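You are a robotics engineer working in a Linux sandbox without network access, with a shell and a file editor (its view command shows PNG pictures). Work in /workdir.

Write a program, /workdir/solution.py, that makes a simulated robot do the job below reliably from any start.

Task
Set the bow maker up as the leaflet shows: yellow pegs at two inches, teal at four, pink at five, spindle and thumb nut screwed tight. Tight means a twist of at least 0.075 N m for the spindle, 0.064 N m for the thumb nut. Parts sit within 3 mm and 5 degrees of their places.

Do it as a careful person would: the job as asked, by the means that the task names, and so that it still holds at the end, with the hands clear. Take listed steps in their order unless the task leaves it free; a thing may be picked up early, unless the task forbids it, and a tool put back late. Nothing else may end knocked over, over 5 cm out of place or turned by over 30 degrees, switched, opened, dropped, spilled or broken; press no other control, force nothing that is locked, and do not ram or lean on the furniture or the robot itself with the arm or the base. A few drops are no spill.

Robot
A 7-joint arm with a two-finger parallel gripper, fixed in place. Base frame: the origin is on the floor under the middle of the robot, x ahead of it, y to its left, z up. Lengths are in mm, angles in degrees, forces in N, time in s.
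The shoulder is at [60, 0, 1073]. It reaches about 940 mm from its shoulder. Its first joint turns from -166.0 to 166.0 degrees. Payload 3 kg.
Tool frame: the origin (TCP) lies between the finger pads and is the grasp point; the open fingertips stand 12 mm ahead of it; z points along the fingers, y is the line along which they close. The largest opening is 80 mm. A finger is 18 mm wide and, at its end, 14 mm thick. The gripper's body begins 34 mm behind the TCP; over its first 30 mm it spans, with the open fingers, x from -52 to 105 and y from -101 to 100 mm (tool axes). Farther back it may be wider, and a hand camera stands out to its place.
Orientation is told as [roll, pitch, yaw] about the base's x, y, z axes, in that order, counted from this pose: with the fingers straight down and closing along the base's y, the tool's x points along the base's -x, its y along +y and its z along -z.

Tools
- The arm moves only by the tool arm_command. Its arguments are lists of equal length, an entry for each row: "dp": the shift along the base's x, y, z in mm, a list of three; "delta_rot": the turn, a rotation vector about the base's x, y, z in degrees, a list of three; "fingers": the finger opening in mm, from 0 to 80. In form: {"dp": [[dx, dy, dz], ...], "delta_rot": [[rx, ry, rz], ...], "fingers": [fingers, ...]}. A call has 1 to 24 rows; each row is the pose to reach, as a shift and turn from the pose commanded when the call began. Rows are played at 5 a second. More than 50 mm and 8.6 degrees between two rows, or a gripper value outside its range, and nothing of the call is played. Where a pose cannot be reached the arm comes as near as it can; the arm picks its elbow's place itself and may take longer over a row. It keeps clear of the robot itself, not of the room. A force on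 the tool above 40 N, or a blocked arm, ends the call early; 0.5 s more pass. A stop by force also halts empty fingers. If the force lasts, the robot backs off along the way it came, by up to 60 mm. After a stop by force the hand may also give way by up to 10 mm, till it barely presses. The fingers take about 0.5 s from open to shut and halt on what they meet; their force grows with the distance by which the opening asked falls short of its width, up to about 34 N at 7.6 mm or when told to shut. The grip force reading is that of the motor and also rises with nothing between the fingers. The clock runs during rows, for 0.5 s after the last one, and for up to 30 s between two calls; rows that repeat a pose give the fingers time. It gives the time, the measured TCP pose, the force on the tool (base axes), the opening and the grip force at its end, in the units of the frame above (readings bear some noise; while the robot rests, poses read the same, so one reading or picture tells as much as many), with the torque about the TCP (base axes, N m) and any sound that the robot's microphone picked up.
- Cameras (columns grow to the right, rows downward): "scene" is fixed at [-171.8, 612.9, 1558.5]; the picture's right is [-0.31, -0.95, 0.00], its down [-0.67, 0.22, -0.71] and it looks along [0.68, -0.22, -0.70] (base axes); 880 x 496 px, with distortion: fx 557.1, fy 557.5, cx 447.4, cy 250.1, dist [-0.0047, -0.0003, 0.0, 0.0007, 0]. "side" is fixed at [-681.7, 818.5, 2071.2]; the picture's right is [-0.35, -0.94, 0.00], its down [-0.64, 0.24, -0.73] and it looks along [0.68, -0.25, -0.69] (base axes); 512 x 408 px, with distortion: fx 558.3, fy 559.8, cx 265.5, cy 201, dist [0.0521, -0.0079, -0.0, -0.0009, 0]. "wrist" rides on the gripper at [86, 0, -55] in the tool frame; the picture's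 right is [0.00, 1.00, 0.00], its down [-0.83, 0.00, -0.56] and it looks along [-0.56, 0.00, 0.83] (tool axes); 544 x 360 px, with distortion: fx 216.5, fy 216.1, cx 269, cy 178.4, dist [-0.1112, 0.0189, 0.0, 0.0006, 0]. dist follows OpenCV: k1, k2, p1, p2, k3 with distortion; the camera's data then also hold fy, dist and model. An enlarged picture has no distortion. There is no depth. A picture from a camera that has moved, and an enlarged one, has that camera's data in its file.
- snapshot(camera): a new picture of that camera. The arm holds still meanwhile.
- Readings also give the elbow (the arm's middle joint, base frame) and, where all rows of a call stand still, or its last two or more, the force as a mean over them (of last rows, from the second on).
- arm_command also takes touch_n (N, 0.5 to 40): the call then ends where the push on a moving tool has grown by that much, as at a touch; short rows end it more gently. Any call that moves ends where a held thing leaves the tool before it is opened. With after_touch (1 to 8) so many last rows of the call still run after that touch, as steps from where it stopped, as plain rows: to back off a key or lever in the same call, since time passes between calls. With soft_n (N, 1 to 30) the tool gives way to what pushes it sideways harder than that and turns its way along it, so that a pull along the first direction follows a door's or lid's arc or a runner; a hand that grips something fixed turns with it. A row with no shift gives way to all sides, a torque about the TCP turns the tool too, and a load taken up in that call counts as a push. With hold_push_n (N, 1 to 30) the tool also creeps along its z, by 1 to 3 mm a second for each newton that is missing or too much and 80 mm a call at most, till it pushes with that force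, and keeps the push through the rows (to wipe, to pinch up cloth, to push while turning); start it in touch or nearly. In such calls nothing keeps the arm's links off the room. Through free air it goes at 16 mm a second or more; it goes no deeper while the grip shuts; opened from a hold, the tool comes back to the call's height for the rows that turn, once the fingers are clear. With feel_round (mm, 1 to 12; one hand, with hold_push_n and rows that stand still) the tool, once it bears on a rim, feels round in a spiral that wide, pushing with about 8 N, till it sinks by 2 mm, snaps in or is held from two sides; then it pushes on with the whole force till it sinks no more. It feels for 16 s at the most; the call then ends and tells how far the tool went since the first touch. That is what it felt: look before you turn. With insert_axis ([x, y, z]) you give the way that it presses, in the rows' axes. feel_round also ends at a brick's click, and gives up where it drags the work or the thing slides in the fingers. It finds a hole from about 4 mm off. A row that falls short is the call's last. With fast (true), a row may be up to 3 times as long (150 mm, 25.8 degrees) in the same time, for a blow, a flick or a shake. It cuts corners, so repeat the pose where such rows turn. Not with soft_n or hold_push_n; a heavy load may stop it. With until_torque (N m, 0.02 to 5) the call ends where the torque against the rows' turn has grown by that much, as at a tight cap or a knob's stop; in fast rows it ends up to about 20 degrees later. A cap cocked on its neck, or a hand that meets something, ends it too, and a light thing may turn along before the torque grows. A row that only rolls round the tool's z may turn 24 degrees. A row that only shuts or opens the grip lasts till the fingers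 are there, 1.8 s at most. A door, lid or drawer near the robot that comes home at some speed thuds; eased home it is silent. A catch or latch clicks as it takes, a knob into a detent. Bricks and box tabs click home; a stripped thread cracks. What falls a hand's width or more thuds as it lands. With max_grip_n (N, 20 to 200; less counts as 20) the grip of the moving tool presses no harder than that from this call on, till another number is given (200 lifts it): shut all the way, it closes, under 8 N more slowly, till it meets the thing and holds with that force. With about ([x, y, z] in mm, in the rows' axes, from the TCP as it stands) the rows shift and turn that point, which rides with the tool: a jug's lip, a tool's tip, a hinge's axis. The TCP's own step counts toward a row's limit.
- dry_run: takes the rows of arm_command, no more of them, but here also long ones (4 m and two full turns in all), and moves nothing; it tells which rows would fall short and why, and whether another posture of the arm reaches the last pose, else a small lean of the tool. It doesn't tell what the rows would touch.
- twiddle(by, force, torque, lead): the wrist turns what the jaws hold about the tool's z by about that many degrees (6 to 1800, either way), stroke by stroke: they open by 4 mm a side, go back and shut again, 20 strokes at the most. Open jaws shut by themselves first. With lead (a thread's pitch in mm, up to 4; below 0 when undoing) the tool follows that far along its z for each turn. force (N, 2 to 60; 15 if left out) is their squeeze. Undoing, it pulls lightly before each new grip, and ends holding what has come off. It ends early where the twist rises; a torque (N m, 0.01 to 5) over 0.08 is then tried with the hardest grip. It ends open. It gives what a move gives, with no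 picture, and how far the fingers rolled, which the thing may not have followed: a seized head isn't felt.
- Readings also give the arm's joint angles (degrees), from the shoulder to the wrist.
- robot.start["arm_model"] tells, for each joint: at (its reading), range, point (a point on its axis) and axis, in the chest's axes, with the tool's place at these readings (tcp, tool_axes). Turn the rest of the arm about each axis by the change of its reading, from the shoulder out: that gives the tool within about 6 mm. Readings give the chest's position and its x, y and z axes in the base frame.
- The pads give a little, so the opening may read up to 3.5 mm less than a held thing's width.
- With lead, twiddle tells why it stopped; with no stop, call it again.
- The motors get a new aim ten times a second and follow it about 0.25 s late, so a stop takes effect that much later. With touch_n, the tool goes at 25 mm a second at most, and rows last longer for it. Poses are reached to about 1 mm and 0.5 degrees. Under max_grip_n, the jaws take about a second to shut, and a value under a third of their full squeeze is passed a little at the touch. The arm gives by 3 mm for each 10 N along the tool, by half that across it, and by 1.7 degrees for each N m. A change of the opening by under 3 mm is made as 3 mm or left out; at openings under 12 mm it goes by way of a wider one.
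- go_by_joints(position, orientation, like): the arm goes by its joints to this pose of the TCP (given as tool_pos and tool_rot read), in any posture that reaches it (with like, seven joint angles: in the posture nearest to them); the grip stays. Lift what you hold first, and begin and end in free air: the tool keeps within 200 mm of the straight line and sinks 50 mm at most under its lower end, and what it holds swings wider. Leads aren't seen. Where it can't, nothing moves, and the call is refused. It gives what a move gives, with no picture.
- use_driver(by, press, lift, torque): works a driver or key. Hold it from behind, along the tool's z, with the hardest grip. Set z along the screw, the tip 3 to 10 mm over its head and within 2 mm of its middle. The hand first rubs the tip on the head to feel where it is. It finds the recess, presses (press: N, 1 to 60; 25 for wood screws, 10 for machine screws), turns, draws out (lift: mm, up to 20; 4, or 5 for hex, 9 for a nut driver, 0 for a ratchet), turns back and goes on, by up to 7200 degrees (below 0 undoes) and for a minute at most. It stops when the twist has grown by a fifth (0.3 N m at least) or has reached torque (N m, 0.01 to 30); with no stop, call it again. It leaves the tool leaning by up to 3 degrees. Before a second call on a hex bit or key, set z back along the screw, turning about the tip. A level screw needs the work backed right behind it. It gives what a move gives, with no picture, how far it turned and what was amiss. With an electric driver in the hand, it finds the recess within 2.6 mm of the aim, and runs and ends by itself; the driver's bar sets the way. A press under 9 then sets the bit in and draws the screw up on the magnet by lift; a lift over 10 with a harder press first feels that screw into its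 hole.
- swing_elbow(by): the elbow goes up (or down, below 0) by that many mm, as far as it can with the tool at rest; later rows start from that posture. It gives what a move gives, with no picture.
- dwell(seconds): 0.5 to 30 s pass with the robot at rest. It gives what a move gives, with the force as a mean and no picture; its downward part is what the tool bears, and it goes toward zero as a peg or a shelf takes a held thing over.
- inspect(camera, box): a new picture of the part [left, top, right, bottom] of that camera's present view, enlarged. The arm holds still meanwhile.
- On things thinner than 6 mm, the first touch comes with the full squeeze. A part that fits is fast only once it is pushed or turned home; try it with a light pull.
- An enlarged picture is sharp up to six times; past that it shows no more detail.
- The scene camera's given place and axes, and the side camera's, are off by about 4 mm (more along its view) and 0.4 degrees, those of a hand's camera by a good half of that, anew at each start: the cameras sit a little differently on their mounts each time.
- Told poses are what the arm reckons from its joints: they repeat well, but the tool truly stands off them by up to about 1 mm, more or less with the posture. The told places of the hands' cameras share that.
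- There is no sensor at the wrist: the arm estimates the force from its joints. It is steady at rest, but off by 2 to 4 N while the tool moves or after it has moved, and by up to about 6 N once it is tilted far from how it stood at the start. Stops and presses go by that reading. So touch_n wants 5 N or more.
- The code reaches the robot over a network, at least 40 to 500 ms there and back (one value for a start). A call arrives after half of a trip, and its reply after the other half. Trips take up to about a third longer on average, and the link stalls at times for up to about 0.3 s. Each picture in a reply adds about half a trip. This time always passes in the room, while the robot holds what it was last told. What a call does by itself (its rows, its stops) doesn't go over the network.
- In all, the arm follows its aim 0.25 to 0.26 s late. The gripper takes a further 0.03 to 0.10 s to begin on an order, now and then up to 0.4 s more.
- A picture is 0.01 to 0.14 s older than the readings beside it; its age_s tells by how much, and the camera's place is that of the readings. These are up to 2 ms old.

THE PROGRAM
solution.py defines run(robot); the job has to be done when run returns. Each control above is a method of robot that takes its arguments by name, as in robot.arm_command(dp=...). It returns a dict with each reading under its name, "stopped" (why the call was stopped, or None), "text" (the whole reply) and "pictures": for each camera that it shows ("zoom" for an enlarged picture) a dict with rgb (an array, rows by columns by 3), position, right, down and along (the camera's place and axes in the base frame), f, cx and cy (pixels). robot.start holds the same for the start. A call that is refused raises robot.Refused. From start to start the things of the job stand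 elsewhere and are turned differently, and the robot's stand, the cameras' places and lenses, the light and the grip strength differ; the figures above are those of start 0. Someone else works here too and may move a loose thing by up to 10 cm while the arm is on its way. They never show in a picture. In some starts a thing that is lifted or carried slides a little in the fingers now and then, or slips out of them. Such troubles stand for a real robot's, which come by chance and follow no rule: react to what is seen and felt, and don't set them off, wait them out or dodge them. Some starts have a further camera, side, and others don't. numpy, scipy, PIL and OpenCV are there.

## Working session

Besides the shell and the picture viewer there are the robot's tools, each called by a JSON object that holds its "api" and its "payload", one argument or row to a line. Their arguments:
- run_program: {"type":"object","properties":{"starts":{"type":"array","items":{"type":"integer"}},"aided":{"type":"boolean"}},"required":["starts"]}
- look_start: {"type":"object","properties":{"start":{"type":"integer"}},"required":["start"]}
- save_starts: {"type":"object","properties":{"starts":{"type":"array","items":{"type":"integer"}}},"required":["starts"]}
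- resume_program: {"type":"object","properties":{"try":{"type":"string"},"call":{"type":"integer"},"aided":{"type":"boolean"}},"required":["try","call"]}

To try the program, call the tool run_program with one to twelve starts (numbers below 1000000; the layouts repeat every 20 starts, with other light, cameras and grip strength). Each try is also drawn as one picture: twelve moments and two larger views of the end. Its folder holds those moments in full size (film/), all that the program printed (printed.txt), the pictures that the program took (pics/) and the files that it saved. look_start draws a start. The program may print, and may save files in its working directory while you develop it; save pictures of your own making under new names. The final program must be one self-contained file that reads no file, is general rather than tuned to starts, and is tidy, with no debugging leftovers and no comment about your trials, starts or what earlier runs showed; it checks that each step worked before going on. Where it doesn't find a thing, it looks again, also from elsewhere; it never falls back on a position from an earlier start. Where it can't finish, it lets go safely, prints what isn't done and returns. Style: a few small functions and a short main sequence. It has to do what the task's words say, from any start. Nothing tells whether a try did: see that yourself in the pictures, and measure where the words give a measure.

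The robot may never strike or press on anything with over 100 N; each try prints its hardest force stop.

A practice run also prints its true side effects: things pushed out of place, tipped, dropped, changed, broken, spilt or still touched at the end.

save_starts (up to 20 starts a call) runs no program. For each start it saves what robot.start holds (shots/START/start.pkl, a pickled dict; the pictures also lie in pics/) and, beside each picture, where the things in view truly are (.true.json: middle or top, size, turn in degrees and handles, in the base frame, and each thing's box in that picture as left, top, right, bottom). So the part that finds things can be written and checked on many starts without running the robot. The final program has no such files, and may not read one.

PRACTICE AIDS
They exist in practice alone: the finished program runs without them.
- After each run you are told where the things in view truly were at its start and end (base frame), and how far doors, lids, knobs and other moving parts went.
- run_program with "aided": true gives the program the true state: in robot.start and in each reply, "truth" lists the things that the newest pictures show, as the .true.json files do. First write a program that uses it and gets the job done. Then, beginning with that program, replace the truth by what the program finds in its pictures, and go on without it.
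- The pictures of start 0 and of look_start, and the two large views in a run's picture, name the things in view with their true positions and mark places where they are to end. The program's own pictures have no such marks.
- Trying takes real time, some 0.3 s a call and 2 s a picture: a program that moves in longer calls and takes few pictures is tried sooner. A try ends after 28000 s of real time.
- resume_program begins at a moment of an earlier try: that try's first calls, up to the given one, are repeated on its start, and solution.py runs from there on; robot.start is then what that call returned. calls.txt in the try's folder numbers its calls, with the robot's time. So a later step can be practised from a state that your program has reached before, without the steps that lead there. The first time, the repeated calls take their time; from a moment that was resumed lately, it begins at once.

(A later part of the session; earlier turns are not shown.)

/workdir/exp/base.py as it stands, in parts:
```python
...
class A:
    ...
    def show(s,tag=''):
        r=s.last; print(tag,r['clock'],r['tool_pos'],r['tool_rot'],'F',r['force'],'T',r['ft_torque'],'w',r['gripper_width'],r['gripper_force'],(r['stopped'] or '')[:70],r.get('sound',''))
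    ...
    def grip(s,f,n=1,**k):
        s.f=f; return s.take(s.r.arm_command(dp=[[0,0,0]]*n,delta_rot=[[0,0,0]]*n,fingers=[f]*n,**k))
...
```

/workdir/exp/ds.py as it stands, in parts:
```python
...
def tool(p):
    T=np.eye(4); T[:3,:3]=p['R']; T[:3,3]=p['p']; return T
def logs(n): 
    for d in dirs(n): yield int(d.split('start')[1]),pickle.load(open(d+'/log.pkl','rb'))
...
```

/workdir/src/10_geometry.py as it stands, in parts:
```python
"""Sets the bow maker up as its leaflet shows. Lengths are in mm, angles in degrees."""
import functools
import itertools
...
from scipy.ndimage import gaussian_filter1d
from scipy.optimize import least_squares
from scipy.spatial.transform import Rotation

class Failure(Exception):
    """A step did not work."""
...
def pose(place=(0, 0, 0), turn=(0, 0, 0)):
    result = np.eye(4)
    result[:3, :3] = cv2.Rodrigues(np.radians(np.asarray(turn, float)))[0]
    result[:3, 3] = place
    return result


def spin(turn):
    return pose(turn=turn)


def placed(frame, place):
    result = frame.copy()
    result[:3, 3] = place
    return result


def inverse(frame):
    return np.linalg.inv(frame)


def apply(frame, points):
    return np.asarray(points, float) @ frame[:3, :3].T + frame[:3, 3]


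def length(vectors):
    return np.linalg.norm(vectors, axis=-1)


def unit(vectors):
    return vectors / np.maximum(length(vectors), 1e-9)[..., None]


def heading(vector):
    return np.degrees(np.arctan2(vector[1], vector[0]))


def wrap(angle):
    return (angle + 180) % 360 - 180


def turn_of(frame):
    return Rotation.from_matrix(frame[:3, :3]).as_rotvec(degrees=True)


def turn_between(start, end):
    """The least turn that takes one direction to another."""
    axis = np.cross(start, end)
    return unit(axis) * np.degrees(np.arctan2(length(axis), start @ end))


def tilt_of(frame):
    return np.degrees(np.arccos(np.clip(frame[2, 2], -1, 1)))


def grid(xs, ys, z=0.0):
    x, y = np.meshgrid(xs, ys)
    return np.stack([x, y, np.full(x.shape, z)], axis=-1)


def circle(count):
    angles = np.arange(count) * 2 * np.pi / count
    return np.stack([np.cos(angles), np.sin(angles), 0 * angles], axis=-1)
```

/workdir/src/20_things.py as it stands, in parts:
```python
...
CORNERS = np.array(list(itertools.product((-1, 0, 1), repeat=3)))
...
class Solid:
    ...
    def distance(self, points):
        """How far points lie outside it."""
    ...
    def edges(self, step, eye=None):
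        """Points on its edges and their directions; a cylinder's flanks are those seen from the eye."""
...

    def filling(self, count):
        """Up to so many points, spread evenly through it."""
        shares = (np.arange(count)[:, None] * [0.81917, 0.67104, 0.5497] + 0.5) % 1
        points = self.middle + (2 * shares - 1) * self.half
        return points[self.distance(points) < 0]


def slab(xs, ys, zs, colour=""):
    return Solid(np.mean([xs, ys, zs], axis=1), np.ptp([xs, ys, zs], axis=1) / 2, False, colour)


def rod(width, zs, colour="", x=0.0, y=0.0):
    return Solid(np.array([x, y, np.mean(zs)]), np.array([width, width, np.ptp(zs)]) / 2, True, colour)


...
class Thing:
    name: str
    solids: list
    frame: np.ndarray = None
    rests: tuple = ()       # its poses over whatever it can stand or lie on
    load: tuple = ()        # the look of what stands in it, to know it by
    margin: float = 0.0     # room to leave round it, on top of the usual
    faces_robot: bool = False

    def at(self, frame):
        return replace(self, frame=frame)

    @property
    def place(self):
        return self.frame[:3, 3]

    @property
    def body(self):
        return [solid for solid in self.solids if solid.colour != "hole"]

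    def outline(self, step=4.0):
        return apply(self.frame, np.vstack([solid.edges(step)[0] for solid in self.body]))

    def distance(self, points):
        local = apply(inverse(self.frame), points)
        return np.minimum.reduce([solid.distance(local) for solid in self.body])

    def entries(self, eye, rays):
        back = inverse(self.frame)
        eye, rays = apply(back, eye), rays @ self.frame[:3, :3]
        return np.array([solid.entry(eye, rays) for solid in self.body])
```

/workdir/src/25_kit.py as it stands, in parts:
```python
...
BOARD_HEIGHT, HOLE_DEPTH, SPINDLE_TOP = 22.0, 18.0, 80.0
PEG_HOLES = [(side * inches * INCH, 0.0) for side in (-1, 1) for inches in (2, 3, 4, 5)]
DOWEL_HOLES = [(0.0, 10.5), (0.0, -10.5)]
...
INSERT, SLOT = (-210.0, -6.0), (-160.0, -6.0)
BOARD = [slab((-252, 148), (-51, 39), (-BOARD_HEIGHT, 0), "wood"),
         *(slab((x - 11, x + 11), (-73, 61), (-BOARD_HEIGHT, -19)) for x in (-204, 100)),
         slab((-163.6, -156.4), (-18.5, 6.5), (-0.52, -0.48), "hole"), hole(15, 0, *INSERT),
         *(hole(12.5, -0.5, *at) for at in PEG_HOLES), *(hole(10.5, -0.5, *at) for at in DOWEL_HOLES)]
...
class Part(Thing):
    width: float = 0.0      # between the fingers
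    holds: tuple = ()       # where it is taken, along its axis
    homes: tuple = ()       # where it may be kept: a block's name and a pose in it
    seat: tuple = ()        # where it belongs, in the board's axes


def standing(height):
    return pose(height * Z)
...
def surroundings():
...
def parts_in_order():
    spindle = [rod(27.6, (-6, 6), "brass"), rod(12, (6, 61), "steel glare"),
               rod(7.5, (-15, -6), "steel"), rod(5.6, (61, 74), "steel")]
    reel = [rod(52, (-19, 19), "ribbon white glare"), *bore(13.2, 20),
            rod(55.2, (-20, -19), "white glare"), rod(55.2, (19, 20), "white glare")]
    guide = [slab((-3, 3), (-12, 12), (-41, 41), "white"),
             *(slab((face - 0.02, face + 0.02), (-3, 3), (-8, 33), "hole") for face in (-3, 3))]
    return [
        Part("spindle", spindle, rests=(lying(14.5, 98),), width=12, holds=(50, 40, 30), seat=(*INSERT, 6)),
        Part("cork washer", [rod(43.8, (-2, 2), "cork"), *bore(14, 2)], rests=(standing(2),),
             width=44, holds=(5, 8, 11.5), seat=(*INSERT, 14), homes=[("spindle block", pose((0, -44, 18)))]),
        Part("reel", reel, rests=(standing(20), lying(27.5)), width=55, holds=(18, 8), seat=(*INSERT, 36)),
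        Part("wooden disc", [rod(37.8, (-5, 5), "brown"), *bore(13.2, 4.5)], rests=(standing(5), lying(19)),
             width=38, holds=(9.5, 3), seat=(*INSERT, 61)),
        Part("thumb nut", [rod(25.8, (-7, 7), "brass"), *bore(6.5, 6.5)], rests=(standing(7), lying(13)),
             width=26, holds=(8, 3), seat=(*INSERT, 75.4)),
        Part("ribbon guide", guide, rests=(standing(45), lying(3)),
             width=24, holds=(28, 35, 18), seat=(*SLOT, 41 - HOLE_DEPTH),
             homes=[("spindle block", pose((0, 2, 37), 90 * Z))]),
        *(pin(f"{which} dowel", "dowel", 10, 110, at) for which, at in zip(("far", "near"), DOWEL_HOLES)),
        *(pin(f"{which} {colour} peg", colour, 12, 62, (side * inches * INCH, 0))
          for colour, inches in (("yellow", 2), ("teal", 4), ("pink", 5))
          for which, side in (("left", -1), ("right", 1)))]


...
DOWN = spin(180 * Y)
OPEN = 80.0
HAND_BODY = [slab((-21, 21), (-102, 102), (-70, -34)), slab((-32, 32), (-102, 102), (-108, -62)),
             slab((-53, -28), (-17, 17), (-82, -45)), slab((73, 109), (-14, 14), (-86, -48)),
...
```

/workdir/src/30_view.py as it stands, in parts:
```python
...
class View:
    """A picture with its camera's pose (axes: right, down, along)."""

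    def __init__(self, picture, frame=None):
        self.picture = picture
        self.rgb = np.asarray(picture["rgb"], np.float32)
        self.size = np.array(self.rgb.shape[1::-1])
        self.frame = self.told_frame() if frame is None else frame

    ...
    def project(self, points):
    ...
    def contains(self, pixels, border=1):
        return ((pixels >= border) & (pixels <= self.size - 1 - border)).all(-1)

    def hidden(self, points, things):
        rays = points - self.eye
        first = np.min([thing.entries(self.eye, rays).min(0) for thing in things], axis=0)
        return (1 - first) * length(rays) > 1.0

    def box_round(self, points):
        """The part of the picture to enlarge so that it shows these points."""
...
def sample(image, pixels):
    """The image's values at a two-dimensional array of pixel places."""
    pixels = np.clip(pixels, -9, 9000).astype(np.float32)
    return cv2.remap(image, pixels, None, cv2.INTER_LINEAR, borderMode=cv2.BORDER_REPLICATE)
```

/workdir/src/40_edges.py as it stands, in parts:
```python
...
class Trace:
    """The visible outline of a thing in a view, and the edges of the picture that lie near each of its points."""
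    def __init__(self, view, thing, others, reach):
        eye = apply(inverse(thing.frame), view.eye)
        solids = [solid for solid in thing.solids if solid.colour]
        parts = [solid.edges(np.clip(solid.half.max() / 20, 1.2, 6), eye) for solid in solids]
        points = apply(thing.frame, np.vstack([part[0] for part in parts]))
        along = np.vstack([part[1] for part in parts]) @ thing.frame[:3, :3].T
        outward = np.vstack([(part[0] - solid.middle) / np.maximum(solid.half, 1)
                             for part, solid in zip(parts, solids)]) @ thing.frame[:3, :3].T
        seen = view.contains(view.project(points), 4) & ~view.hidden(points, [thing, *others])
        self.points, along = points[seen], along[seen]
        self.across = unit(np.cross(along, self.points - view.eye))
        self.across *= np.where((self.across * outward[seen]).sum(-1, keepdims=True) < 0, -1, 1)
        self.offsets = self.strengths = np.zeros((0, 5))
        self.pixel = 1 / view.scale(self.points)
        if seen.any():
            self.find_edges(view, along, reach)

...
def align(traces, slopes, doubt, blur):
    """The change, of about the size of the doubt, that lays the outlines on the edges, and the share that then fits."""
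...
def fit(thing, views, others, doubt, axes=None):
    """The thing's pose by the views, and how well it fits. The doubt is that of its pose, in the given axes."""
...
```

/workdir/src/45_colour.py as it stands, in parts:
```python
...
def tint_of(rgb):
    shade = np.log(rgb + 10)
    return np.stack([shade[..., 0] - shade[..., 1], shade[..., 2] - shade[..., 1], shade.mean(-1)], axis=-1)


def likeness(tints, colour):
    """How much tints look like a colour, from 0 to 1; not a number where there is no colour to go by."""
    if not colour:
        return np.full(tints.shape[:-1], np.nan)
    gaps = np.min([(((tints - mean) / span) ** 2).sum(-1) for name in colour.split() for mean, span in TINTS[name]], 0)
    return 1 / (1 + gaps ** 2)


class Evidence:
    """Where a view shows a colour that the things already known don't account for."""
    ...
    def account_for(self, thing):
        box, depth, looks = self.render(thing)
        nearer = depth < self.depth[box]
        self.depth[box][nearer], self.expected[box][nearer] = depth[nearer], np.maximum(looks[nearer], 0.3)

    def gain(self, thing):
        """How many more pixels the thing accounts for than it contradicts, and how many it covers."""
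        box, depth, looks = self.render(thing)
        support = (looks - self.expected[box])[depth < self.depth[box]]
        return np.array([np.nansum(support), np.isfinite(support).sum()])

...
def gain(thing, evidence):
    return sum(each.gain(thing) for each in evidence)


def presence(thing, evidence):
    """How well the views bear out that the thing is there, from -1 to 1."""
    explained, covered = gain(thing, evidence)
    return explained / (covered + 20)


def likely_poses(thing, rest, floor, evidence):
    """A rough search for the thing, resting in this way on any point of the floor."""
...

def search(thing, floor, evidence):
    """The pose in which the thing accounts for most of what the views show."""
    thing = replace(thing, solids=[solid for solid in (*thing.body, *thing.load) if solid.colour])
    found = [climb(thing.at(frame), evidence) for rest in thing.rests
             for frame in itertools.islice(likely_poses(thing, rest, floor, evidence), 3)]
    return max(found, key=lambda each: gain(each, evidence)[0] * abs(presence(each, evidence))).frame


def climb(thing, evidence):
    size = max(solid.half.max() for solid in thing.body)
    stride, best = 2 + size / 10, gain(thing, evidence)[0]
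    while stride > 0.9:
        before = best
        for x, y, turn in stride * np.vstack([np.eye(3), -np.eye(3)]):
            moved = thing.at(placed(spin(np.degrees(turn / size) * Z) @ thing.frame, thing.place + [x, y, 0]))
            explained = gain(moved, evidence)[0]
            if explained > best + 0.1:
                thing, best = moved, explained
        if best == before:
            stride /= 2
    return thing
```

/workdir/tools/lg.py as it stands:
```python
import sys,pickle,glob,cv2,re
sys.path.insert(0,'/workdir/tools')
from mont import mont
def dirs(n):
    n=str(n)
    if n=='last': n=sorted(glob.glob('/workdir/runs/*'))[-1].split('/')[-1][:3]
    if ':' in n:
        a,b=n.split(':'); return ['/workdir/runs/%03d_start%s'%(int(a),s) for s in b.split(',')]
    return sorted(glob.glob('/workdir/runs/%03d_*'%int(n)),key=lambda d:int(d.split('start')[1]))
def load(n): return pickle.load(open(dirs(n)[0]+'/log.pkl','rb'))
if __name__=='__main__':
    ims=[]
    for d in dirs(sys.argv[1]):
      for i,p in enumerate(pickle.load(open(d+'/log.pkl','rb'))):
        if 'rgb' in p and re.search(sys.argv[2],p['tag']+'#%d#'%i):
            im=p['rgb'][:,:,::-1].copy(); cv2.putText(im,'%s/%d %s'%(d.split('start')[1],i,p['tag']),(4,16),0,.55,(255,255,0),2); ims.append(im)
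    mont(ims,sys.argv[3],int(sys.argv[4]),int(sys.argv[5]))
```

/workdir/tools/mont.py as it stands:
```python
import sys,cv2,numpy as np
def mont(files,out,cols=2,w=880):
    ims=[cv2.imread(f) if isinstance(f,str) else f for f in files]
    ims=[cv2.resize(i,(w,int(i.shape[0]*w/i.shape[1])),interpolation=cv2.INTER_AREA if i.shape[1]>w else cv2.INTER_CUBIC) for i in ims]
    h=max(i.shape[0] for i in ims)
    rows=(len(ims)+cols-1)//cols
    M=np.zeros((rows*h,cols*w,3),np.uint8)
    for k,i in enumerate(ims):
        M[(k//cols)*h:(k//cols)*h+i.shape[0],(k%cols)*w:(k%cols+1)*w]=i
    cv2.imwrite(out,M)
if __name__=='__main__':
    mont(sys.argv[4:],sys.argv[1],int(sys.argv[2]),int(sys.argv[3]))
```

```bash
cd /workdir
python3 - <<'E'
p='/workdir/src/45_colour.py'; s=open(p).read()
a=s.index('def search('); b=s.index('def climb(')
s=s[:a]+'''def search(thing, floor, evidence):
    """For each way that the thing can rest, the pose in which it accounts for most of what the views show."""
    thing = replace(thing, solids=[solid for solid in (*thing.body, *thing.load) if solid.colour])
    for rest in thing.rests:
        rough = itertools.islice(likely_poses(thing, rest, floor, evidence), 3)
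        found = [climb(thing.at(frame), evidence) for frame in rough]
        if found:
            yield max(found, key=lambda each: gain(each, evidence)[0] * abs(presence(each, evidence))).frame


'''+s[b:]
open(p,'w').write(s)
p='/workdir/src/30_view.py'; s=open(p).read()
s=s.replace('def __init__(self, picture, frame=None):\n        self.picture = picture','def __init__(self, picture, frame=None, hand=None):\n        self.picture, self.hand = picture, hand'); open(p,'w').write(s)
p='/workdir/src/10_geometry.py'; s=open(p).read()
s=s.replace('from scipy.optimize import least_squares\n','').replace('''def inverse(''','''def raised(frame, height):
    return pose(height * Z) @ frame


def inverse('''); open(p,'w').write(s)
p='/workdir/src/25_kit.py'; s=open(p).read()
s=s[:s.index('HAND_BODY =')]+'''CAMERA = pose((85.6, 0, -54.7), -34.2 * Y) @ spin(90 * Z)
HAND_BODY = [slab((-24, 24), (-105, 105), (-70, -32.5)), slab((-35, 35), (-105, 105), (-108, -62)),
             slab((-56, -25), (-20, 20), (-82, -41)), slab((70, 112), (-17, 17), (-88, -44)),
             slab((28, 78), (-17, 17), (-108, -65)), rod(98, (-150, -108)), rod(150, (-290, -150))]


@functools.cache
def hand_solids(opening):
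    return HAND_BODY + [slab((-half, half), side * (opening / 2 + np.array(ys)), zs) for side in (-1, 1)
                        for half, ys, zs in ((9, (0, 14), (-7, 12)), (10, (4, 21), (-17, -7)), (11, (9, 27), (-34, -17)))]


def hand(tool, opening):
    return Thing("hand", hand_solids(round(opening)), tool)
'''
s=s.replace("    seat: tuple = ()        # where it belongs, in the board's axes\n","""    seat: tuple = ()        # where it belongs, in the board's axes
    pitch: float = 0.0      # of its thread, if it has one
    done: bool = False
""")
s=s.replace("seat=(*INSERT, 6))","seat=(*INSERT, 6),\n             pitch=1.25)").replace("seat=(*INSERT, 75.4))","seat=(*INSERT, 75.4), pitch=1)")
open(p,'w').write(s)
p='/workdir/src/20_things.py'; s=open(p).read()
s=s.replace('''    def outline(self, step=4.0):
        return apply(self.frame, np.vstack([solid.edges(step)[0] for solid in self.body]))
''','''    def outline(self):
        return apply(self.frame, np.vstack([solid.wire for solid in self.body]))
''').replace('''    def filling(''','''    @functools.cached_property
    def wire(self):
        corners = np.zeros((0, 3)) if self.round else self.middle + self.half * CORNERS
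        return np.vstack([self.edges(3 + self.half.max() / 12)[0], corners])

    def filling(''')
open(p,'w').write(s)
E
cat > src/50_arm.py <<'E'
# ---------------------------------------------------------------- the arm

SHOULDER = np.array([60.0, 0.0, 1073.0])
MID_ROLL = 45.0     # the tool's yaw, counted from its bearing, with the last joint in the middle of its range


def bearing(tool):
    return heading(tool[:3, 3] - 207 * tool[:3, 2] - SHOULDER)


def lean_and_roll(tool):
    """The turn that tilts the tool from upright, and about how far its last joint is from the middle."""
    lean = turn_between(-Z, tool[:3, 2])
    return lean, wrap(heading(-(spin(-lean) @ tool)[:3, 0]) - bearing(tool) - MID_ROLL)


def upright(place, roll=0.0):
    return pose(place, (heading(place - SHOULDER) + MID_ROLL + roll) * Z) @ DOWN


def stretch(tool):
    """The distance from the shoulder to the wrist."""
    flange, along = tool[:3, 3] - 207 * tool[:3, 2] - SHOULDER, tool[:3, 2]
    return length(flange - 88 * unit(flange - (flange @ along) * along))


def between(start, end, step=40.0, turn=7.5):
    """Poses on the straight way from one to another, turning the way that the last joint allows."""
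    (lean, roll), (end_lean, end_roll) = lean_and_roll(start), lean_and_roll(end)
    yaw = end_roll - roll + wrap(bearing(end) - bearing(start))
    yaw = wrap(yaw) if abs(yaw) > 335 else yaw
    shift = end[:3, 3] - start[:3, 3]
    count = 1 + int(max(length(shift) / step, (abs(yaw) + length(end_lean - lean)) / turn))
    return [placed(spin(lean + share * (end_lean - lean)) @ spin(share * yaw * Z) @ spin(-lean) @ start,
                   start[:3, 3] + share * shift) for share in np.arange(1, count + 1) / count]


class Arm:
    def __init__(self, robot):
        self.robot, self.opening = robot, OPEN
        self.held = self.grip = None    # the part in the fingers, and the tool's pose in that part's axes
        self.note(robot.start)

    def note(self, reply):
        turn = Rotation.from_euler("xyz", reply["tool_rot"], degrees=True).as_rotvec(degrees=True)
        self.tool, self.width = pose(reply["tool_pos"], turn) @ DOWN, reply["gripper_width"]
        if self.held:
            self.held.frame = self.tool @ inverse(self.grip)
            if self.width < 2:
                lost, self.held = self.held, None
                lost.frame = None
                raise Failure(f"the {lost.name} slipped out of the fingers")
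        return reply["stopped"]

    def rows(self, path):
        return dict(dp=[(tool[:3, 3] - self.tool[:3, 3]).tolist() for tool in path],
                    delta_rot=[turn_of(tool @ inverse(self.tool)).tolist() for tool in path],
                    fingers=[float(self.opening)] * len(path))

    def follow(self, path, **options):
        """Go through these poses, and tell why that stopped early, if it did."""
        for first in range(0, len(path), 22):
            stopped = self.note(self.robot.arm_command(**self.rows(path[first:first + 22]), **options))
            if stopped:
                return stopped

    def move(self, goal, step=40.0):
        stopped = self.follow(between(self.tool, goal, step) + [goal])
        if stopped:
            raise Failure(f"the arm stopped: {stopped}")

    def feel(self, goal, force=8.0, step=4.0):
        """Go slowly, and tell whether something was in the way."""
        return bool(self.follow(between(self.tool, goal, step), touch_n=force))

    def can_follow(self, stops):
        path = [tool for leg in zip([self.tool, *stops], stops) for tool in between(*leg, step=500, turn=90)]
        return not self.robot.dry_run(**self.rows(path[:24])).get("would fall short")

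    def open(self, opening):
        self.held, self.opening = None, min(opening, OPEN)
        self.follow([self.tool] * 2)

    def shut(self, force=200.0):
        self.opening = 0.0
        self.follow([self.tool] * 3, max_grip_n=force)
E
cat > src/55_cell.py <<'E'
# ---------------------------------------------------------------- what is known of the workplace

class Cell:
    def __init__(self, robot):
        self.robot, self.arm = robot, Arm(robot)
        self.mount, self.lens, self.table_tint = CAMERA, None, None
        self.board, self.table, self.walls = Thing("board", BOARD), Thing("table", []), Thing("walls", [], margin=10)
        self.parts = parts_in_order()
        self.loose = {thing.name: thing for thing in surroundings() + sorted(
            self.parts, key=lambda part: (not part.homes, -sum(solid.half.prod() for solid in part.body)))}

    def things(self, *but):
        """All things whose places are known."""
        return [thing for thing in (self.board, self.table, self.walls, *self.loose.values())
                if thing.frame is not None and thing not in but]

    def seat(self, part):
        return self.board.frame @ pose(part.seat)

    def view(self, points=None):
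        """A picture by the hand's camera, enlarged round these points if any are given."""
        camera, fingers = self.arm.tool @ self.mount, hand(self.arm.tool, self.arm.width)
        if points is None or self.lens is None:
            picture = self.lens = self.robot.snapshot(camera="wrist")["pictures"]["wrist"]
        if points is not None:
            box = View(self.lens, camera).box_round(points)
            picture = self.robot.inspect(camera="wrist", box=box)["pictures"]["zoom"]
        return View(picture, camera, fingers)

    def close_up(self, thing, border=10.0):
        return self.view(thing.outline()[::3, None] + border * CORNERS)


# ---------------------------------------------------------------- keeping clear of things

class Room:
    """The obstacles, ready for asking how far something stays from them."""

    def __init__(self, things):
        self.things = things
        self.broad = [thing for thing in things if thing.body[0].half[:2].max() > 15]
        outlines = [thing.outline() for thing in things]
        self.points = np.vstack(outlines)
        self.margins = np.repeat([thing.margin for thing in things], [len(outline) for outline in outlines])

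    def clearance(self, mover):
        outline = mover.outline()
        near = ((self.points > outline.min(0) - 30) & (self.points < outline.max(0) + 30)).all(-1)
        return min((mover.distance(self.points[near]) - self.margins[near]).min(initial=20),
                   *(thing.distance(outline).min() - thing.margin for thing in self.broad))

    def hides(self, eye, point):
        return any(thing.entries(eye, point - eye).min() < 0.97 for thing in self.things)


def travel(cell, goal):
    """Take the hand, with what it holds, to a pose by the lowest way that is clear."""
    arm, room = cell.arm, Room(cell.things(cell.arm.held))

    def clearance(tool):
        load = [arm.held.at(tool @ inverse(arm.grip))] if arm.held else []
        return min(map(room.clearance, [hand(tool, arm.width if arm.held else arm.opening), *load]))

    def least(stops):
        return min(clearance(tool) + max(0, 10 - 0.2 * min(length(tool - end).sum() for end in (arm.tool, goal)))
                   for leg in zip([arm.tool, *stops], stops) for tool in between(*leg, step=15, turn=8))

    best = -np.inf, None
    for stops in routes(cell, arm.tool, goal):
        best = max(best, (least(stops), stops), key=lambda each: each[0])
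        if best[0] > 8:
            break
    if best[0] < min(0, clearance(arm.tool)):
        raise Failure("there is no clear way for the hand")
    for stop in best[1]:
        if stop is goal or min(length(stop - end).sum() for end in (arm.tool, goal)) > 0.01:
            arm.move(stop)


def routes(cell, start, goal):
    ends = apply(inverse(cell.board.frame), [start[:3, 3], goal[:3, 3]])
    front = apply(cell.board.frame, [np.clip(ends[:, 0].mean(), -200, 100), -70, 0])
    for lift in (0, 15, 35, 60, 90, 130, 180, 260):
        height = max(start[2, 3], goal[2, 3]) + lift
        up, over = (raised(tool, height - tool[2, 3]) for tool in (start, goal))
        yield up, over, goal
        if lift >= 60:
            yield up, *(placed(tool, [*front[:2], height]) for tool in (start, goal)), over, goal
E
cat > src/60_survey.py <<'E'
# ---------------------------------------------------------------- finding the board

TABLE_HEIGHTS = (740, 700, 780, 820, 660, 860, 900)


def spot_board(view, height):
    """How well the board's pattern of dark marks shows at this height, and in which pose."""
    step = 3.0
    plane = grid(np.arange(-900, 1100, step), np.arange(-1000, 1000, step), height)
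    pixels = view.project(plane)
    shade = np.log(sample(view.rgb[..., 0], pixels) + 8)
    spots = np.minimum(cv2.morphologyEx(shade, cv2.MORPH_BLACKHAT, np.ones((7, 7))), 0.6) * view.contains(pixels)
    marks = np.array([*PEG_HOLES, *np.add(PEG_HOLES, (0, -35)), *DOWEL_HOLES, *np.add(SLOT, [(0, -6), (0, 6)]), INSERT])
    patch, best = grid(*[np.arange(-86, 87) * step] * 2), (0, None)
    for yaw in range(0, 360, 3):
        local = apply(spin(-yaw * Z), patch)
        inside = BOARD[0].distance(local) <= 0
        marked = np.zeros(inside.shape)
        marked[inside] = length(local[inside][:, None, :2] - marks).min(-1) < 6.5
        kernel = marked / marked.sum() - 1.5 * inside / inside.sum()
        _, score, _, (column, row) = cv2.minMaxLoc(cv2.filter2D(spots, -1, kernel))
        if score > best[0]:
            best = score, pose(plane[row, column], yaw * Z)
    return best


def overviews(cell):
    """Pictures of the room: by the fixed cameras, then by the hand's camera from several sides."""
    for camera in ("scene", "side"):
        with contextlib.suppress(cell.robot.Refused):
            yield View(cell.robot.snapshot(camera=camera)["pictures"][camera])
    for angle in (60, 20, -20, -60):
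        cell.arm.move(upright(SHOULDER + apply(spin(angle * Z), [420, 0, 30]), -MID_ROLL))
        yield cell.view()


def over_board(cell, x, y, z):
    """The upright pose, within reach, nearest to this place in the board's axes."""
    offset = apply(cell.board.frame, [x, y, z]) - SHOULDER
    offset[:2] = unit(offset[:2]) * np.clip(length(offset[:2]), 340, 740)
    return placed(cell.board.frame @ spin(90 * Z) @ DOWN, SHOULDER + offset)


def find_board(cell):
    for view in overviews(cell):
        for height in TABLE_HEIGHTS:
            score, cell.board.frame = spot_board(view, height + BOARD_HEIGHT)
            if score > 0.19:
                cell.arm.move(over_board(cell, -50, -60, 240))
                near = cell.view()
                for doubt in ([12, 12, 6, 0, 0, 1.5], [4, 4, 4, 0, 0, 1]):
                    cell.board.frame, quality = fit(cell.board, [near], [], doubt)
                if quality > 0.5:
                    return
    raise Failure("the board was not found")


def calibrate(cell):
    """Work out the board's pose, and how the camera sits on the hand, from several views of the board."""
    views = []
    for x, yaw, pitch, roll in ((20, 0, 0, -20), (0, -75, 0, 0), (-30, 0, -25, 0), (-60, 75, 0, 0),
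                                (-90, 0, 0, 20), (-170, 0, 0, 0)):
        aim = cell.board.frame @ pose((x, -25, 0))
        cell.arm.move(aim @ spin((90 + yaw) * Z) @ DOWN @ spin(pitch * Y + roll * X) @ pose(-160 * Z))
        views.append(cell.view(apply(aim, 100 * circle(12))))
    doubt = np.array([3, 3, 3, 0, 0, 0.5, 3, 3, 4, 0.4, 0.4, 0.4])
    for blur, share in ((1.5, 1), (0.7, 0.5), (0.4, 0.5), (0.4, 0.5)):
        for view in views:
            view.frame = view.hand.frame @ cell.mount
        traces = [Trace(view, cell.board, [], 7 * blur) for view in views]
        slopes = [np.hstack([trace.slopes(cell.board.frame), -trace.slopes(view.frame)])
                  for trace, view in zip(traces, views)]
        change, quality = align(traces, slopes, share * doubt, blur)
        cell.board.frame = cell.board.frame @ pose(change[:3], change[3:6])
        cell.mount = cell.mount @ pose(change[6:9], change[9:])
    if quality < 0.45:
        raise Failure("the views of the board don't agree")


# ---------------------------------------------------------------- finding the loose things

LOOKOUTS = ([(-340, -100, 240), (-120, -120, 240), (90, -120, 240), (290, -100, 240)],
            [(300, 10, 190), (100, 30, 190), (-110, 30, 190), (-330, 10, 190)],
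            [(-400, -220, 260), (-150, -240, 260), (100, -240, 260), (350, -220, 260)])


def measure_table(cell, views):
    """Take the table's colour from beside the board, and its extent from where that colour shows."""
    local = grid(np.arange(-800, 800, 4.0), np.arange(-500, 500, 4.0), -BOARD_HEIGHT)
    points, beside = apply(cell.board.frame, local), abs(BOARD[0].distance(local) - 45) < 30
    tints = np.array([tint_of(sample(view.rgb, view.project(points))) for view in views])
    seen = np.array([view.contains(view.project(points)) & ~view.hidden(points, [view.hand]) for view in views])
    cell.table_tint = np.median(tints[seen & beside], axis=0)
    top = (seen & (likeness(tints - cell.table_tint, "table") > 0.6)).any(0)
    _, labels = cv2.connectedComponents(cv2.medianBlur(top.astype(np.uint8), 7))
    top = local[labels == 1 + np.bincount(labels[beside], minlength=2)[1:].argmax()]
    (left, front, _), (right, back, _) = top.min(0), top.max(0)
    cell.table.solids = [slab((left, right), (front, back), (-80, -BOARD_HEIGHT), "table")]
    cell.walls.solids = [slab(xs, ys, (-80, 800)) for xs, ys in (
        ((left, right), (back, back + 300)), ((left - 300, left), (front, back)), ((right, right + 300), (front, back)))]
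    cell.table.frame = cell.walls.frame = cell.board.frame


def floor_for(cell, thing):
    """Points on all the tops that the thing can have come to rest on."""
    bases = [cell.table]
    if isinstance(thing, Part):
        bases += [base for base in cell.things() if base.body[0].colour == "wood"]
    tops = [(base.frame, base.body[0].middle - base.body[0].half, base.body[0].middle + base.body[0].half)
            for base in bases]
    return np.vstack([apply(frame, grid(np.arange(low[0], high[0], 5), np.arange(low[1], high[1], 5), high[2]))
                      .reshape(-1, 3) for frame, low, high in tops])


def settle(cell, thing, guesses, evidence):
    """Put the thing at the best of these guesses, if the views bear one out."""
    views, best, thing.frame = [each.view for each in evidence], 0, None
    for guess in guesses:
        if presence(thing.at(guess), evidence) > 0:
            frame, quality = fit(thing.at(guess), views, cell.things(thing), [2, 2, 0, 0, 0, 2])
            support = presence(thing.at(frame), evidence)
            if support > 0.04 and quality > 0.3 and (support + 0.2) * quality > best:
                best, thing.frame = (support + 0.2) * quality, frame
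    if best:
        for each in evidence:
            each.account_for(thing)
    return bool(best)


def take_stock(cell, views):
    """Check each loose thing against the views, and search for those that aren't where they were."""
    loose = [thing for thing in cell.loose.values() if not thing.fixed]
    evidence = [Evidence(view, cell.table_tint, cell.things(*loose)) for view in views]
    for thing in loose:
        if thing.frame is not None:
            settle(cell, thing, [thing.frame], evidence)
    for thing in loose:
        homes = [cell.loose[name].frame @ home for name, home in thing.homes if cell.loose[name].frame is not None]
        if thing.frame is None and not settle(cell, thing, homes, evidence):
            settle(cell, thing, search(thing, floor_for(cell, thing), evidence), evidence)


def survey(cell):
    """Look over the table, from more and more places, till every loose thing is found."""
    views = []
    for lookouts in LOOKOUTS:
        for lookout in lookouts:
            travel(cell, over_board(cell, *lookout))
            if cell.arm.opening < OPEN:
                cell.arm.open(OPEN)
            views.append(cell.view())
        measure_table(cell, views)
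        take_stock(cell, views)
        if all(thing.frame is not None for thing in cell.loose.values()):
            break


def anything_moved(cell):
    """Whether a picture from here contradicts the known place of a loose thing."""
    loose = [thing for thing in cell.things() if thing.name in cell.loose and not thing.fixed]
    evidence = Evidence(cell.view(), cell.table_tint, cell.things(*loose))
    for thing in sorted(loose, key=lambda each: -each.outline()[:, 2].max()):
        explained, covered = evidence.gain(thing)
        if explained < -0.25 * covered - 40:
            return True
        evidence.account_for(thing)
    return False
E
python3 - <<'E'
p='/workdir/src/10_geometry.py'; s=open(p).read(); open(p,'w').write(s.replace('import functools','import contextlib\nimport functools'))
p='/workdir/src/25_kit.py'; s=open(p).read()
s=s.replace("    done: bool = False\n","").replace("    homes: tuple = ()       # where it may be kept: a block's name and a pose in it\n",""); open(p,'w').write(s)
p='/workdir/src/20_things.py'; s=open(p).read()
s=s.replace("    faces_robot: bool = False\n","    homes: tuple = ()       # where it may be kept: a block's name and a pose in it\n    faces_robot: bool = False\n    fixed: bool = False     # fitted to the board\n"); open(p,'w').write(s)
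p='/workdir/src/40_edges.py'; s=open(p).read()
s=s.replace("[thing, *others])","[thing, view.hand, *others])"); open(p,'w').write(s)
E
cat exp/e4.py exp/e5.py; grep -h "stopped\|felt\|sank" runs/00[5-9]*/printed.txt | grep -v rolled | cut -c1-300 | head
```

```text
def run(robot):
    a=A(robot); a.r.start['pictures']={'scene':robot.snapshot(camera='scene')['pictures']['scene']}
    try:
        s=np.array([459.8,467.5,820]); h=B(-210,-6.2)
        a.move(s+50*Z,down(215),f=26); a.move(s); a.grip(0); a.show('shut'); off=s-a.p; off[2]=753.5-a.p[2]
        a.move(s+30*Z); a.move(h+6*Z-off,hold=1); a.show('over')
        a.move(h-10*Z-off,touch_n=6,step=1.5); a.show('in'); side(a,h+30*Z); tr(a,'spindle')
        for i in range(4):
            r=turn(a,80,hold_push_n=6); a.show('t'); side(a,h+30*Z); tr(a,'spindle')
        brief(r)
        p=a.p; a.move(p+3*Z,touch_n=6,step=.5); a.show('pull'); a.move(p)
        for i in range(3):
            r=a.take(robot.twiddle(by=1800,lead=1.25,torque=0.15,force=20)); a.show('tw'); brief(r); side(a,h+30*Z); tr(a,'spindle')
    finally: a.dump()
def run(robot):
    a=A(robot); a.r.start['pictures']={'scene':robot.snapshot(camera='scene')['pictures']['scene']}
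    try:
        h=B(-210,-6.2); H=lambda z: np.r_[h[:2],z]
        a.move(H(818),down(70),f=20); a.grip(0); a.show('shut')
        for d in(2,2,2,2,4,8,20,20):
            r=turn(a,d,step=4); a.show('t')
        side(a,h+30*Z); tr(a,'spindle'); a.grip(24); a.show('open'); a.move(H(880),f=60)
        def pick(p,yaw,f):
            p=np.array(p); a.move([*p[:2],880],down(yaw),f=f); a.move(p+12*Z); a.move(p,touch_n=8); a.grip(0,max_grip_n=20); a.show('pick'); a.move([*p[:2],895])
        pick([222.7,532.6,772],81,56); a.move(H(855),down(45),hold=1); a.zoom(a.p-5*Z,30,tag='washer'); a.move(H(811),touch_n=6,step=4); a.show('in'); side(a,h+30*Z);tr(a,'cork washer'); a.grip(56); a.show('open'); a.move(H(880)); a.zoom(h+30*Z,45,tag='on'); tr(a,'cork washer')
        pick([297.5,354,778],45,70); a.move(H(885),hold=1); a.zoom(a.p-15*Z,45,tag='reel'); a.move(H(812),touch_n=6,step=4); a.show('in'); side(a,h+30*Z); a.grip(68); a.move(H(880)); a.zoom(h+40*Z,45,tag='on');tr(a,'dotted ribbon reel')
        pick([410.1,353.7,754],45,52); a.move(H(860),hold=1); a.zoom(a.p-8*Z,30,tag='disc'); a.move(H(826),touch_n=6,step=3); a.show('in'); a.grip(50); a.move(H(880)); a.zoom(h+50*Z,45,tag='on');tr(a,'wooden disc')
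        pick([462.9,302.6,755],200,40); a.move(H(863),down(215),hold=1); a.zoom(a.p-8*Z,25,tag='nut'); a.move(H(845),touch_n=6,step=1.5); a.show('in'); side(a,h+50*Z); tr(a,'thumb nut')
        turn(a,260,hold_push_n=5); a.show('t'); side(a,h+50*Z); tr(a,'thumb nut')
    finally: a.dump()
in 51.0 [397.2, 522.7, 828.3] [0.2, 0.0, 44.8] F [-0.7, 2.1, -3.7] T [0.03, -0.13, 0.07] w 11.8 34.2 stopped in row 8: the force on the tool changed by as much as was asked; the commanded pose now lies on the row's line, as far along as the tool got 
   >> ['joint angles: [45.0, 33.3, 12.4, 110.9, -11.0, 37.0, 19.4]', "joints allow a turn about the tool's z of: [140.0, -260.0]", "stopped in row 8: the force on the tool changed by as much as was asked; the commanded pose now lies on the row's line, as far along as the tool got"]
in 54.0 [397.1, 522.3, 828.1] [-0.1, -0.1, -145.1] F [0.0, -0.8, 0.6] T [0.29, 0.14, 0.13] w 11.8 34.1 stopped in row 7: the force on the tool changed by as much as was aske 
t 62.4 [396.4, 521.5, 821.2] [-0.5, 0.2, -86.6] F [3.4, -3.4, -5.7] T [0.0, 0.02, 0.18] w 11.8 34.1 stopped in row 4: the force on the tool passed its limit at 48 N (the  
   >> ['joint angles: [92.8, 41.1, -37.5, 109.1, 37.0, 42.7, 120.2]', 'out of reach, approached as far as the arm can: row 4 (row 4: joint 7 at its end (1 is at the shoulder); short by 0.0 mm and 3.0 degrees)', "joints allow a turn about the tool's z of: [10.0, -360.0]", 'stops so far: 1, the hardes
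pull 64.6 [396.5, 521.5, 821.2] [-0.4, 0.2, -86.5] F [2.2, -2.4, -5.2] T [0.08, 0.08, 0.19] w 11.8 34.2 stopped in row 5: the force on the tool changed by as much as was aske 
in 239.0 [397.8, 523.3, 854.8] [0.1, 0.0, 45.0] F [0.6, -0.8, -0.1] T [0.0, 0.06, -0.02] w 0.0 26.9 stopped in row 2: the force on the tool changed by as much as was aske 
in 271.7 [397.0, 522.0, 842.0] [0.1, 0.0, 45.0] F [1.4, 0.4, -1.5] T [-0.12, 0.15, -0.1] w 36.5 19.6 stopped in row 9: the force on the tool changed by as much as was aske 
in 289.0 [397.1, 521.6, 855.7] [-0.1, 0.2, -145.2] F [0.9, -0.8, 0.3] T [0.09, 0.09, 0.12] w 25.5 20.0 stopped in row 6: the force on the tool changed by as much as was aske 
t 362.2 [396.8, 522.2, 844.2] [-0.2, -0.2, 165.0] F [-0.3, 0.4, -0.4] T [0.07, 0.1, -0.11] w 25.5 20.4 stopped in row 3: the torque grew by the amount asked; the commanded p 
```

```bash
cd /workdir && cat > src/70_plan.py <<'E'
# ---------------------------------------------------------------- choosing how to take a part and where to put it

STANDOFF = 55.0     # from where the hand looks at a part before it takes it
FINGER_ROOM = 10.0


@dataclass
class Plan:
    cost: float
    grip: np.ndarray        # the tool's pose in the part's axes
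    width: float
    source: np.ndarray = None
    target: np.ndarray = None


def is_lying(frame):
    return tilt_of(frame) > 45


def grips(part, straight):
    """The ways to hold the part; with straight, only those along its axis."""
    flat = is_lying(part.frame)
    pitches = (0,) if straight else (45, -45, 57, -57, 90, -90, 115, -115) if flat else (0, 15, -15, 30, -30, 45, -45)
    for (rank, hold), pitch, aside in itertools.product(enumerate(part.holds), pitches, (0, 4, 6.5, 9, 11, 13.5)):
        if aside == 0 or (flat and pitch):
            frame = pose((np.sign(pitch) * aside, 0, hold), pitch * Y) @ DOWN
            yield Plan(0.6 * rank + 0.3 * aside + (0 if flat else abs(pitch) / 10), frame, part.width)
    if part.name == "spindle" and flat and not straight:
        for side in (90, -90):
            yield Plan(7, pose((-18.8, 0, 0), 90 * Y) @ spin(side * Z), 12)


def alike_poses(part, frame):
    """The poses in which the part is the same as in this one."""
    turns = range(0, 360, 15 if part.body[0].round else 180)
    flips = (0, 180) if is_lying(frame) and len(part.body) != 4 and part.body[0].round else (0,)
    return [frame @ spin(flip * X) @ spin(turn * Z) for flip in flips for turn in turns]


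def stances(cell, room, part, plan, frames):
    """Those poses of the part in which the hand has room to hold it so, each with a cost."""
    result = []
    for extra, frame in frames:
        tool = frame @ plan.grip
        lean, roll = lean_and_roll(tool)
        if length(lean) > 62 or abs(roll) > 150 - length(lean) / 2 or stretch(tool) > 704:
            continue
        hands = [hand(tool @ pose(-back * Z), plan.width + FINGER_ROOM) for back in (0, 25, STANDOFF)]
        if min(cell.table.distance(hands[0].outline()).min(), hands[0].distance(part.at(frame).outline()).min()) < 1.2:
            continue
        clearance = room.clearance(hands[0])
        if clearance > 1.2 and min(map(room.clearance, hands[1:])) > 1.2:
            blind = room.hides((hands[1].frame @ cell.mount)[:3, 3], apply(frame, plan.grip[2, 3] / 2 * Z))
            result.append((extra + length(lean) / 20 + 0.7 * max(0, 7 - clearance) + 2 * blind
                           + max(0, stretch(tool) - 680) / 10 + abs(roll + MID_ROLL) / 200, roll, frame))
    return result


def plan_move(cell, part, targets, straight=False):
    """The best way to bring the part to one of these poses, the earlier ones first, or None."""
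    room, plans = Room(cell.things(part, cell.table)), []
    sources = [(0, frame) for frame in alike_poses(part, part.frame)]
    targets = [(0.3 * rank, frame) for rank, target in enumerate(targets) for frame in alike_poses(part, target)]
    for plan in sorted(grips(part, straight), key=lambda each: each.cost):
        if len(plans) > 8 and plans[8].cost < plan.cost:
            break
        starts = stances(cell, room, part, plan, sources)
        ends = stances(cell, room, part, plan, targets) if starts else []
        plans += [replace(plan, cost=plan.cost + start[0] + end[0] + abs(start[1] - end[1]) / 200,
                          source=start[2], target=end[2]) for start in starts for end in ends]
        plans.sort(key=lambda each: each.cost)
    for plan in plans[:4] + plans[4::1 + len(plans) // 20]:
        take, leave = plan.source @ plan.grip, plan.target @ plan.grip
        if cell.arm.can_follow([take @ pose(-STANDOFF * Z), take, raised(take, 80), raised(leave, 60), leave]):
            return plan


def free_spots(cell, part):
    """Clear places on the table, the nearest first, each with its x pointing at the robot."""
    spots = apply(cell.board.frame, grid(np.arange(-330, 300, 20), np.arange(-200, -90, 15), -BOARD_HEIGHT)).reshape(-1, 3)
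    room = np.min([thing.distance(spots + 5 * Z) for thing in cell.things(part, cell.table)], axis=0)
    overhang = cell.table.distance(spots[:, None] + 70 * circle(8)).max(1)
    cost = length(spots - part.place) / 15 + np.maximum(90 - room, 0) + 2 * overhang
    return [pose(spot, heading(SHOULDER - spot) * Z) for spot in spots[np.argsort(cost)[:12:6]]]


def stopovers(cell, part):
    """Where a part can be stood up, and failing that where it can be laid, to be taken in a better way."""
    if part.name == "spindle":
        stands = [cell.board.frame @ pose((*at, part.seat[2])) for at in PEG_HOLES[::3]]
    elif part.seat[:2] == INSERT:
        stands = [spot @ part.rests[0] for spot in free_spots(cell, part)]
    else:
        stands = [cell.loose[name].frame @ home for name, home in part.homes if cell.loose[name].frame is not None]
    others = [other for other in cell.parts if other is not part and other.frame is not None]
    yield [stand for stand in stands if all(other.distance(stand[:3, 3]) > 15 for other in others)]
    if is_lying(part.frame):
        yield [spot @ spin(turn * Z) @ pose(-20 * X) @ part.rests[-1]
               for spot in free_spots(cell, part) for turn in (0, 50, -50, 90, -90)]


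def choose_move(cell, part):
    """The next move of the part, and whether it ends at the part's seat."""
    drops = (0, 3, 30) if part.seat[:2] == INSERT and not part.pitch else (0,)
    plan = plan_move(cell, part, [raised(cell.seat(part), drop) for drop in drops], straight=part.pitch > 0)
    if plan:
        return plan, True
    for targets in stopovers(cell, part):
        plan = plan_move(cell, part, targets)
        if plan:
            return plan, False
    raise Failure(f"there is no room to take the {part.name}")
E
cat > exp/t9.py <<'E'
from ds import *
C=pickle.load(open('exp/cal2.pkl','rb'))
class Fake:
    def __init__(s,L): s.start=dict(tool_pos=L[0]['p'],tool_rot=[0,0,0],gripper_width=80,stopped=None)
    def dry_run(s,**k): return {}
def mv(self,goal,step=0): self.tool=goal; self.n+=1; self.zmax=max(self.zmax,goal[2,3])
Arm.move=mv
for s,L in logs(sys.argv[1]):
    t0=time.time(); c=Cell(Fake(L)); c.board.frame,c.mount=C[s]
    V=[View(p,tool(p)@c.mount,hand(tool(p),80)) for p in L if p['tag']=='survey']; c.arm.tool=V[-1].hand.frame
    measure_table(c,V); take_stock(c,V); print(s,'missing',[n for n,t in c.loose.items() if t.frame is None],[p.name for p in c.parts if p.frame is not None and is_lying(p.frame)],round(time.time()-t0)); out=[]; t0=time.time()
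    for p in c.parts:
        for k in range(4):
            try:
                plan,fin=choose_move(c,p); a,b=plan.source@plan.grip,plan.target@plan.grip; arm=c.arm; arm.n=arm.zmax=0
                arm.opening=plan.width+10; travel(c,a@pose(-55*Z)); p.frame=plan.source; arm.held,arm.grip,arm.width=p,plan.grip,plan.width; arm.tool=raised(a,30); arm.zmax=0
                travel(c,raised(b,(80+14-p.seat[2]+p.body[0].half[2]) if p.seat[:2]==INSERT and p.name!='spindle' else 32)); arm.held=None; arm.tool=b@pose(-55*Z)
            except Failure as e: out.append('FAIL '+str(e)); c.arm.held=None; p.frame=c.seat(p); break
            f=lambda T:'%d/%d'%(length(lean_and_roll(T)[0]),lean_and_roll(T)[1])
            if p.name=='spindle' and not fin or plan.cost>float(sys.argv[2]): out.append('%s c%.1f g%.0f,%.0f %s>%s z%d'%(''.join(w[0] for w in p.name.split()),plan.cost,plan.grip[0,3],plan.grip[2,3],f(a),f(b),arm.zmax))
            p.frame=c.seat(p) if fin else plan.target
            if fin: break
    print('   ',' | '.join(out),round(time.time()-t0))
E
python3 exp/t9.py 12:1,2 0
```

```text
1 missing [] ['spindle'] 17
    s c5.0 g6,30 8/-68>8/-45 z823 | s c8.1 g9,50 53/-45>44/-96 z849 | s c0.0 g0,50 0/-47>0/-45 z849 | cw c4.6 g0,12 0/38>0/-30 z899 | r c2.4 g0,18 0/-40>0/-45 z895 | wd c1.9 g0,10 0/-49>0/-45 z900 | tn c1.1 g0,8 0/-43>0/-45 z870 | rg c1.2 g0,28 0/71>0/33 z904 | fd c0.5 g0,42 0/-41>0/-42 z962 | nd c0.0 g0,42 0/-43>0/-42 z872 | lyp c1.2 g0,24 0/-41>0/12 z920 | ryp c1.1 g0,24 0/-48>0/-98 z890 | ltp c0.5 g0,18 0/-38>0/8 z884 | rtp c0.4 g0,18 0/-39>0/-78 z824 | lpp c1.4 g0,24 0/-35>0/36 z890 | rpp c0.6 g0,18 0/-81>0/-106 z824 17
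2 missing [] ['spindle'] 16
    FAIL there is no room to take the spindle | cw c5.1 g0,12 0/82>0/-26 z899 | r c3.7 g0,18 15/-46>15/-41 z922 | wd c0.7 g0,10 0/-48>0/-41 z900 | tn c1.2 g0,8 0/-35>0/-41 z870 | rg c1.6 g0,35 0/-65>0/37 z911 | fd c0.1 g0,42 0/-41>0/-38 z872 | nd c3.1 g0,42 15/-38>15/-37 z872 | lyp c1.2 g0,24 0/-38>0/17 z920 | ryp c1.1 g0,24 0/-46>0/-94 z890 | ltp c0.6 g0,18 0/-35>0/-92 z884 | rtp c0.8 g0,18 0/-36>0/-74 z824 | lpp c1.5 g0,24 0/-33>0/40 z890 | rpp c0.6 g0,18 0/-79>0/-102 z824 12
```

```bash
cd /workdir && sed -i 's/(-18.8, 0, 0)/(-19.4, 0, 0)/; s/(45, -45, 57, -57, 90/(48, -48, 58, -58, 90/' src/70_plan.py && (python3 exp/t9.py 12:2,3,5,6,8,10 4 > v/o1.txt & python3 exp/t9.py 12:12,14,15,16,18 4 > v/o2.txt; wait; cat v/o1.txt v/o2.txt)
```

```text
2 missing [] ['spindle'] 17
    s c12.2 g-19,0 7/-137>7/45 z865 | s c8.2 g9,50 40/-45>57/-103 z849 | cw c5.1 g0,12 0/82>0/-26 z899 18
3 missing [] ['spindle'] 15
    FAIL there is no room to take the spindle | cw c5.4 g0,12 0/116>0/0 z898 13
5 missing [] ['spindle'] 16
    s c5.7 g6,40 17/97>16/-45 z802 | s c8.2 g9,50 40/-45>57/-103 z850 | cw c5.2 g0,12 0/99>0/-11 z899 | nd c4.4 g0,42 15/-36>15/-37 z873 21
6 missing [] ['spindle'] 15
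    s c4.3 g6,30 8/-76>8/-45 z789 | s c8.0 g9,50 50/-45>47/-86 z850 | cw c5.1 g0,12 0/85>0/21 z900 19
8 missing [] ['spindle'] 16
    FAIL there is no room to take the spindle | cw c4.8 g0,12 0/57>0/-44 z899 11
10 missing [] ['spindle'] 17
    s c9.6 g-19,0 16/24>7/-84 z805 | s c3.9 g6,40 8/9>8/-45 z787 | s c3.4 g6,40 8/-45>8/-45 z787 | s c3.4 g6,40 8/-45>8/-45 z787 20
12 missing [] ['spindle'] 17
    s c9.1 g-19,0 16/-30>7/45 z805 | s c8.0 g9,50 50/-45>48/-83 z850 | cw c5.2 g0,12 0/99>0/-32 z899 | fd c4.5 g0,42 15/-47>15/-43 z933 20
14 missing [] ['spindle'] 17
    s c8.9 g-19,0 7/-60>7/45 z805 | s c7.9 g9,50 40/-45>58/-72 z849 | cw c4.9 g0,12 0/55>0/-25 z899 18
15 missing [] ['spindle'] 15
    s c3.6 g6,40 8/-20>8/-45 z786 | s c8.2 g9,50 50/-45>47/14 z849 | cw c5.4 g0,12 0/111>0/-32 z898 | FAIL there is no room to take the wooden disc | fd c7.8 g0,42 30/-12>29/-27 z907 | nd c6.2 g0,42 30/-32>29/-26 z872 | ryp c4.7 g0,18 14/99>14/-69 z839 18
16 missing [] ['spindle'] 15
    s c7.0 g-14,50 16/-81>7/-126 z808 | s c9.6 g-14,50 39/-113>58/-91 z850 | cw c5.2 g0,12 0/99>0/-17 z900 17
18 missing [] ['spindle'] 16
    s c5.9 g14,50 16/-103>8/-45 z828 | s c8.0 g9,50 40/-45>57/0 z850 | cw c4.7 g0,12 0/46>0/11 z899 18
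```

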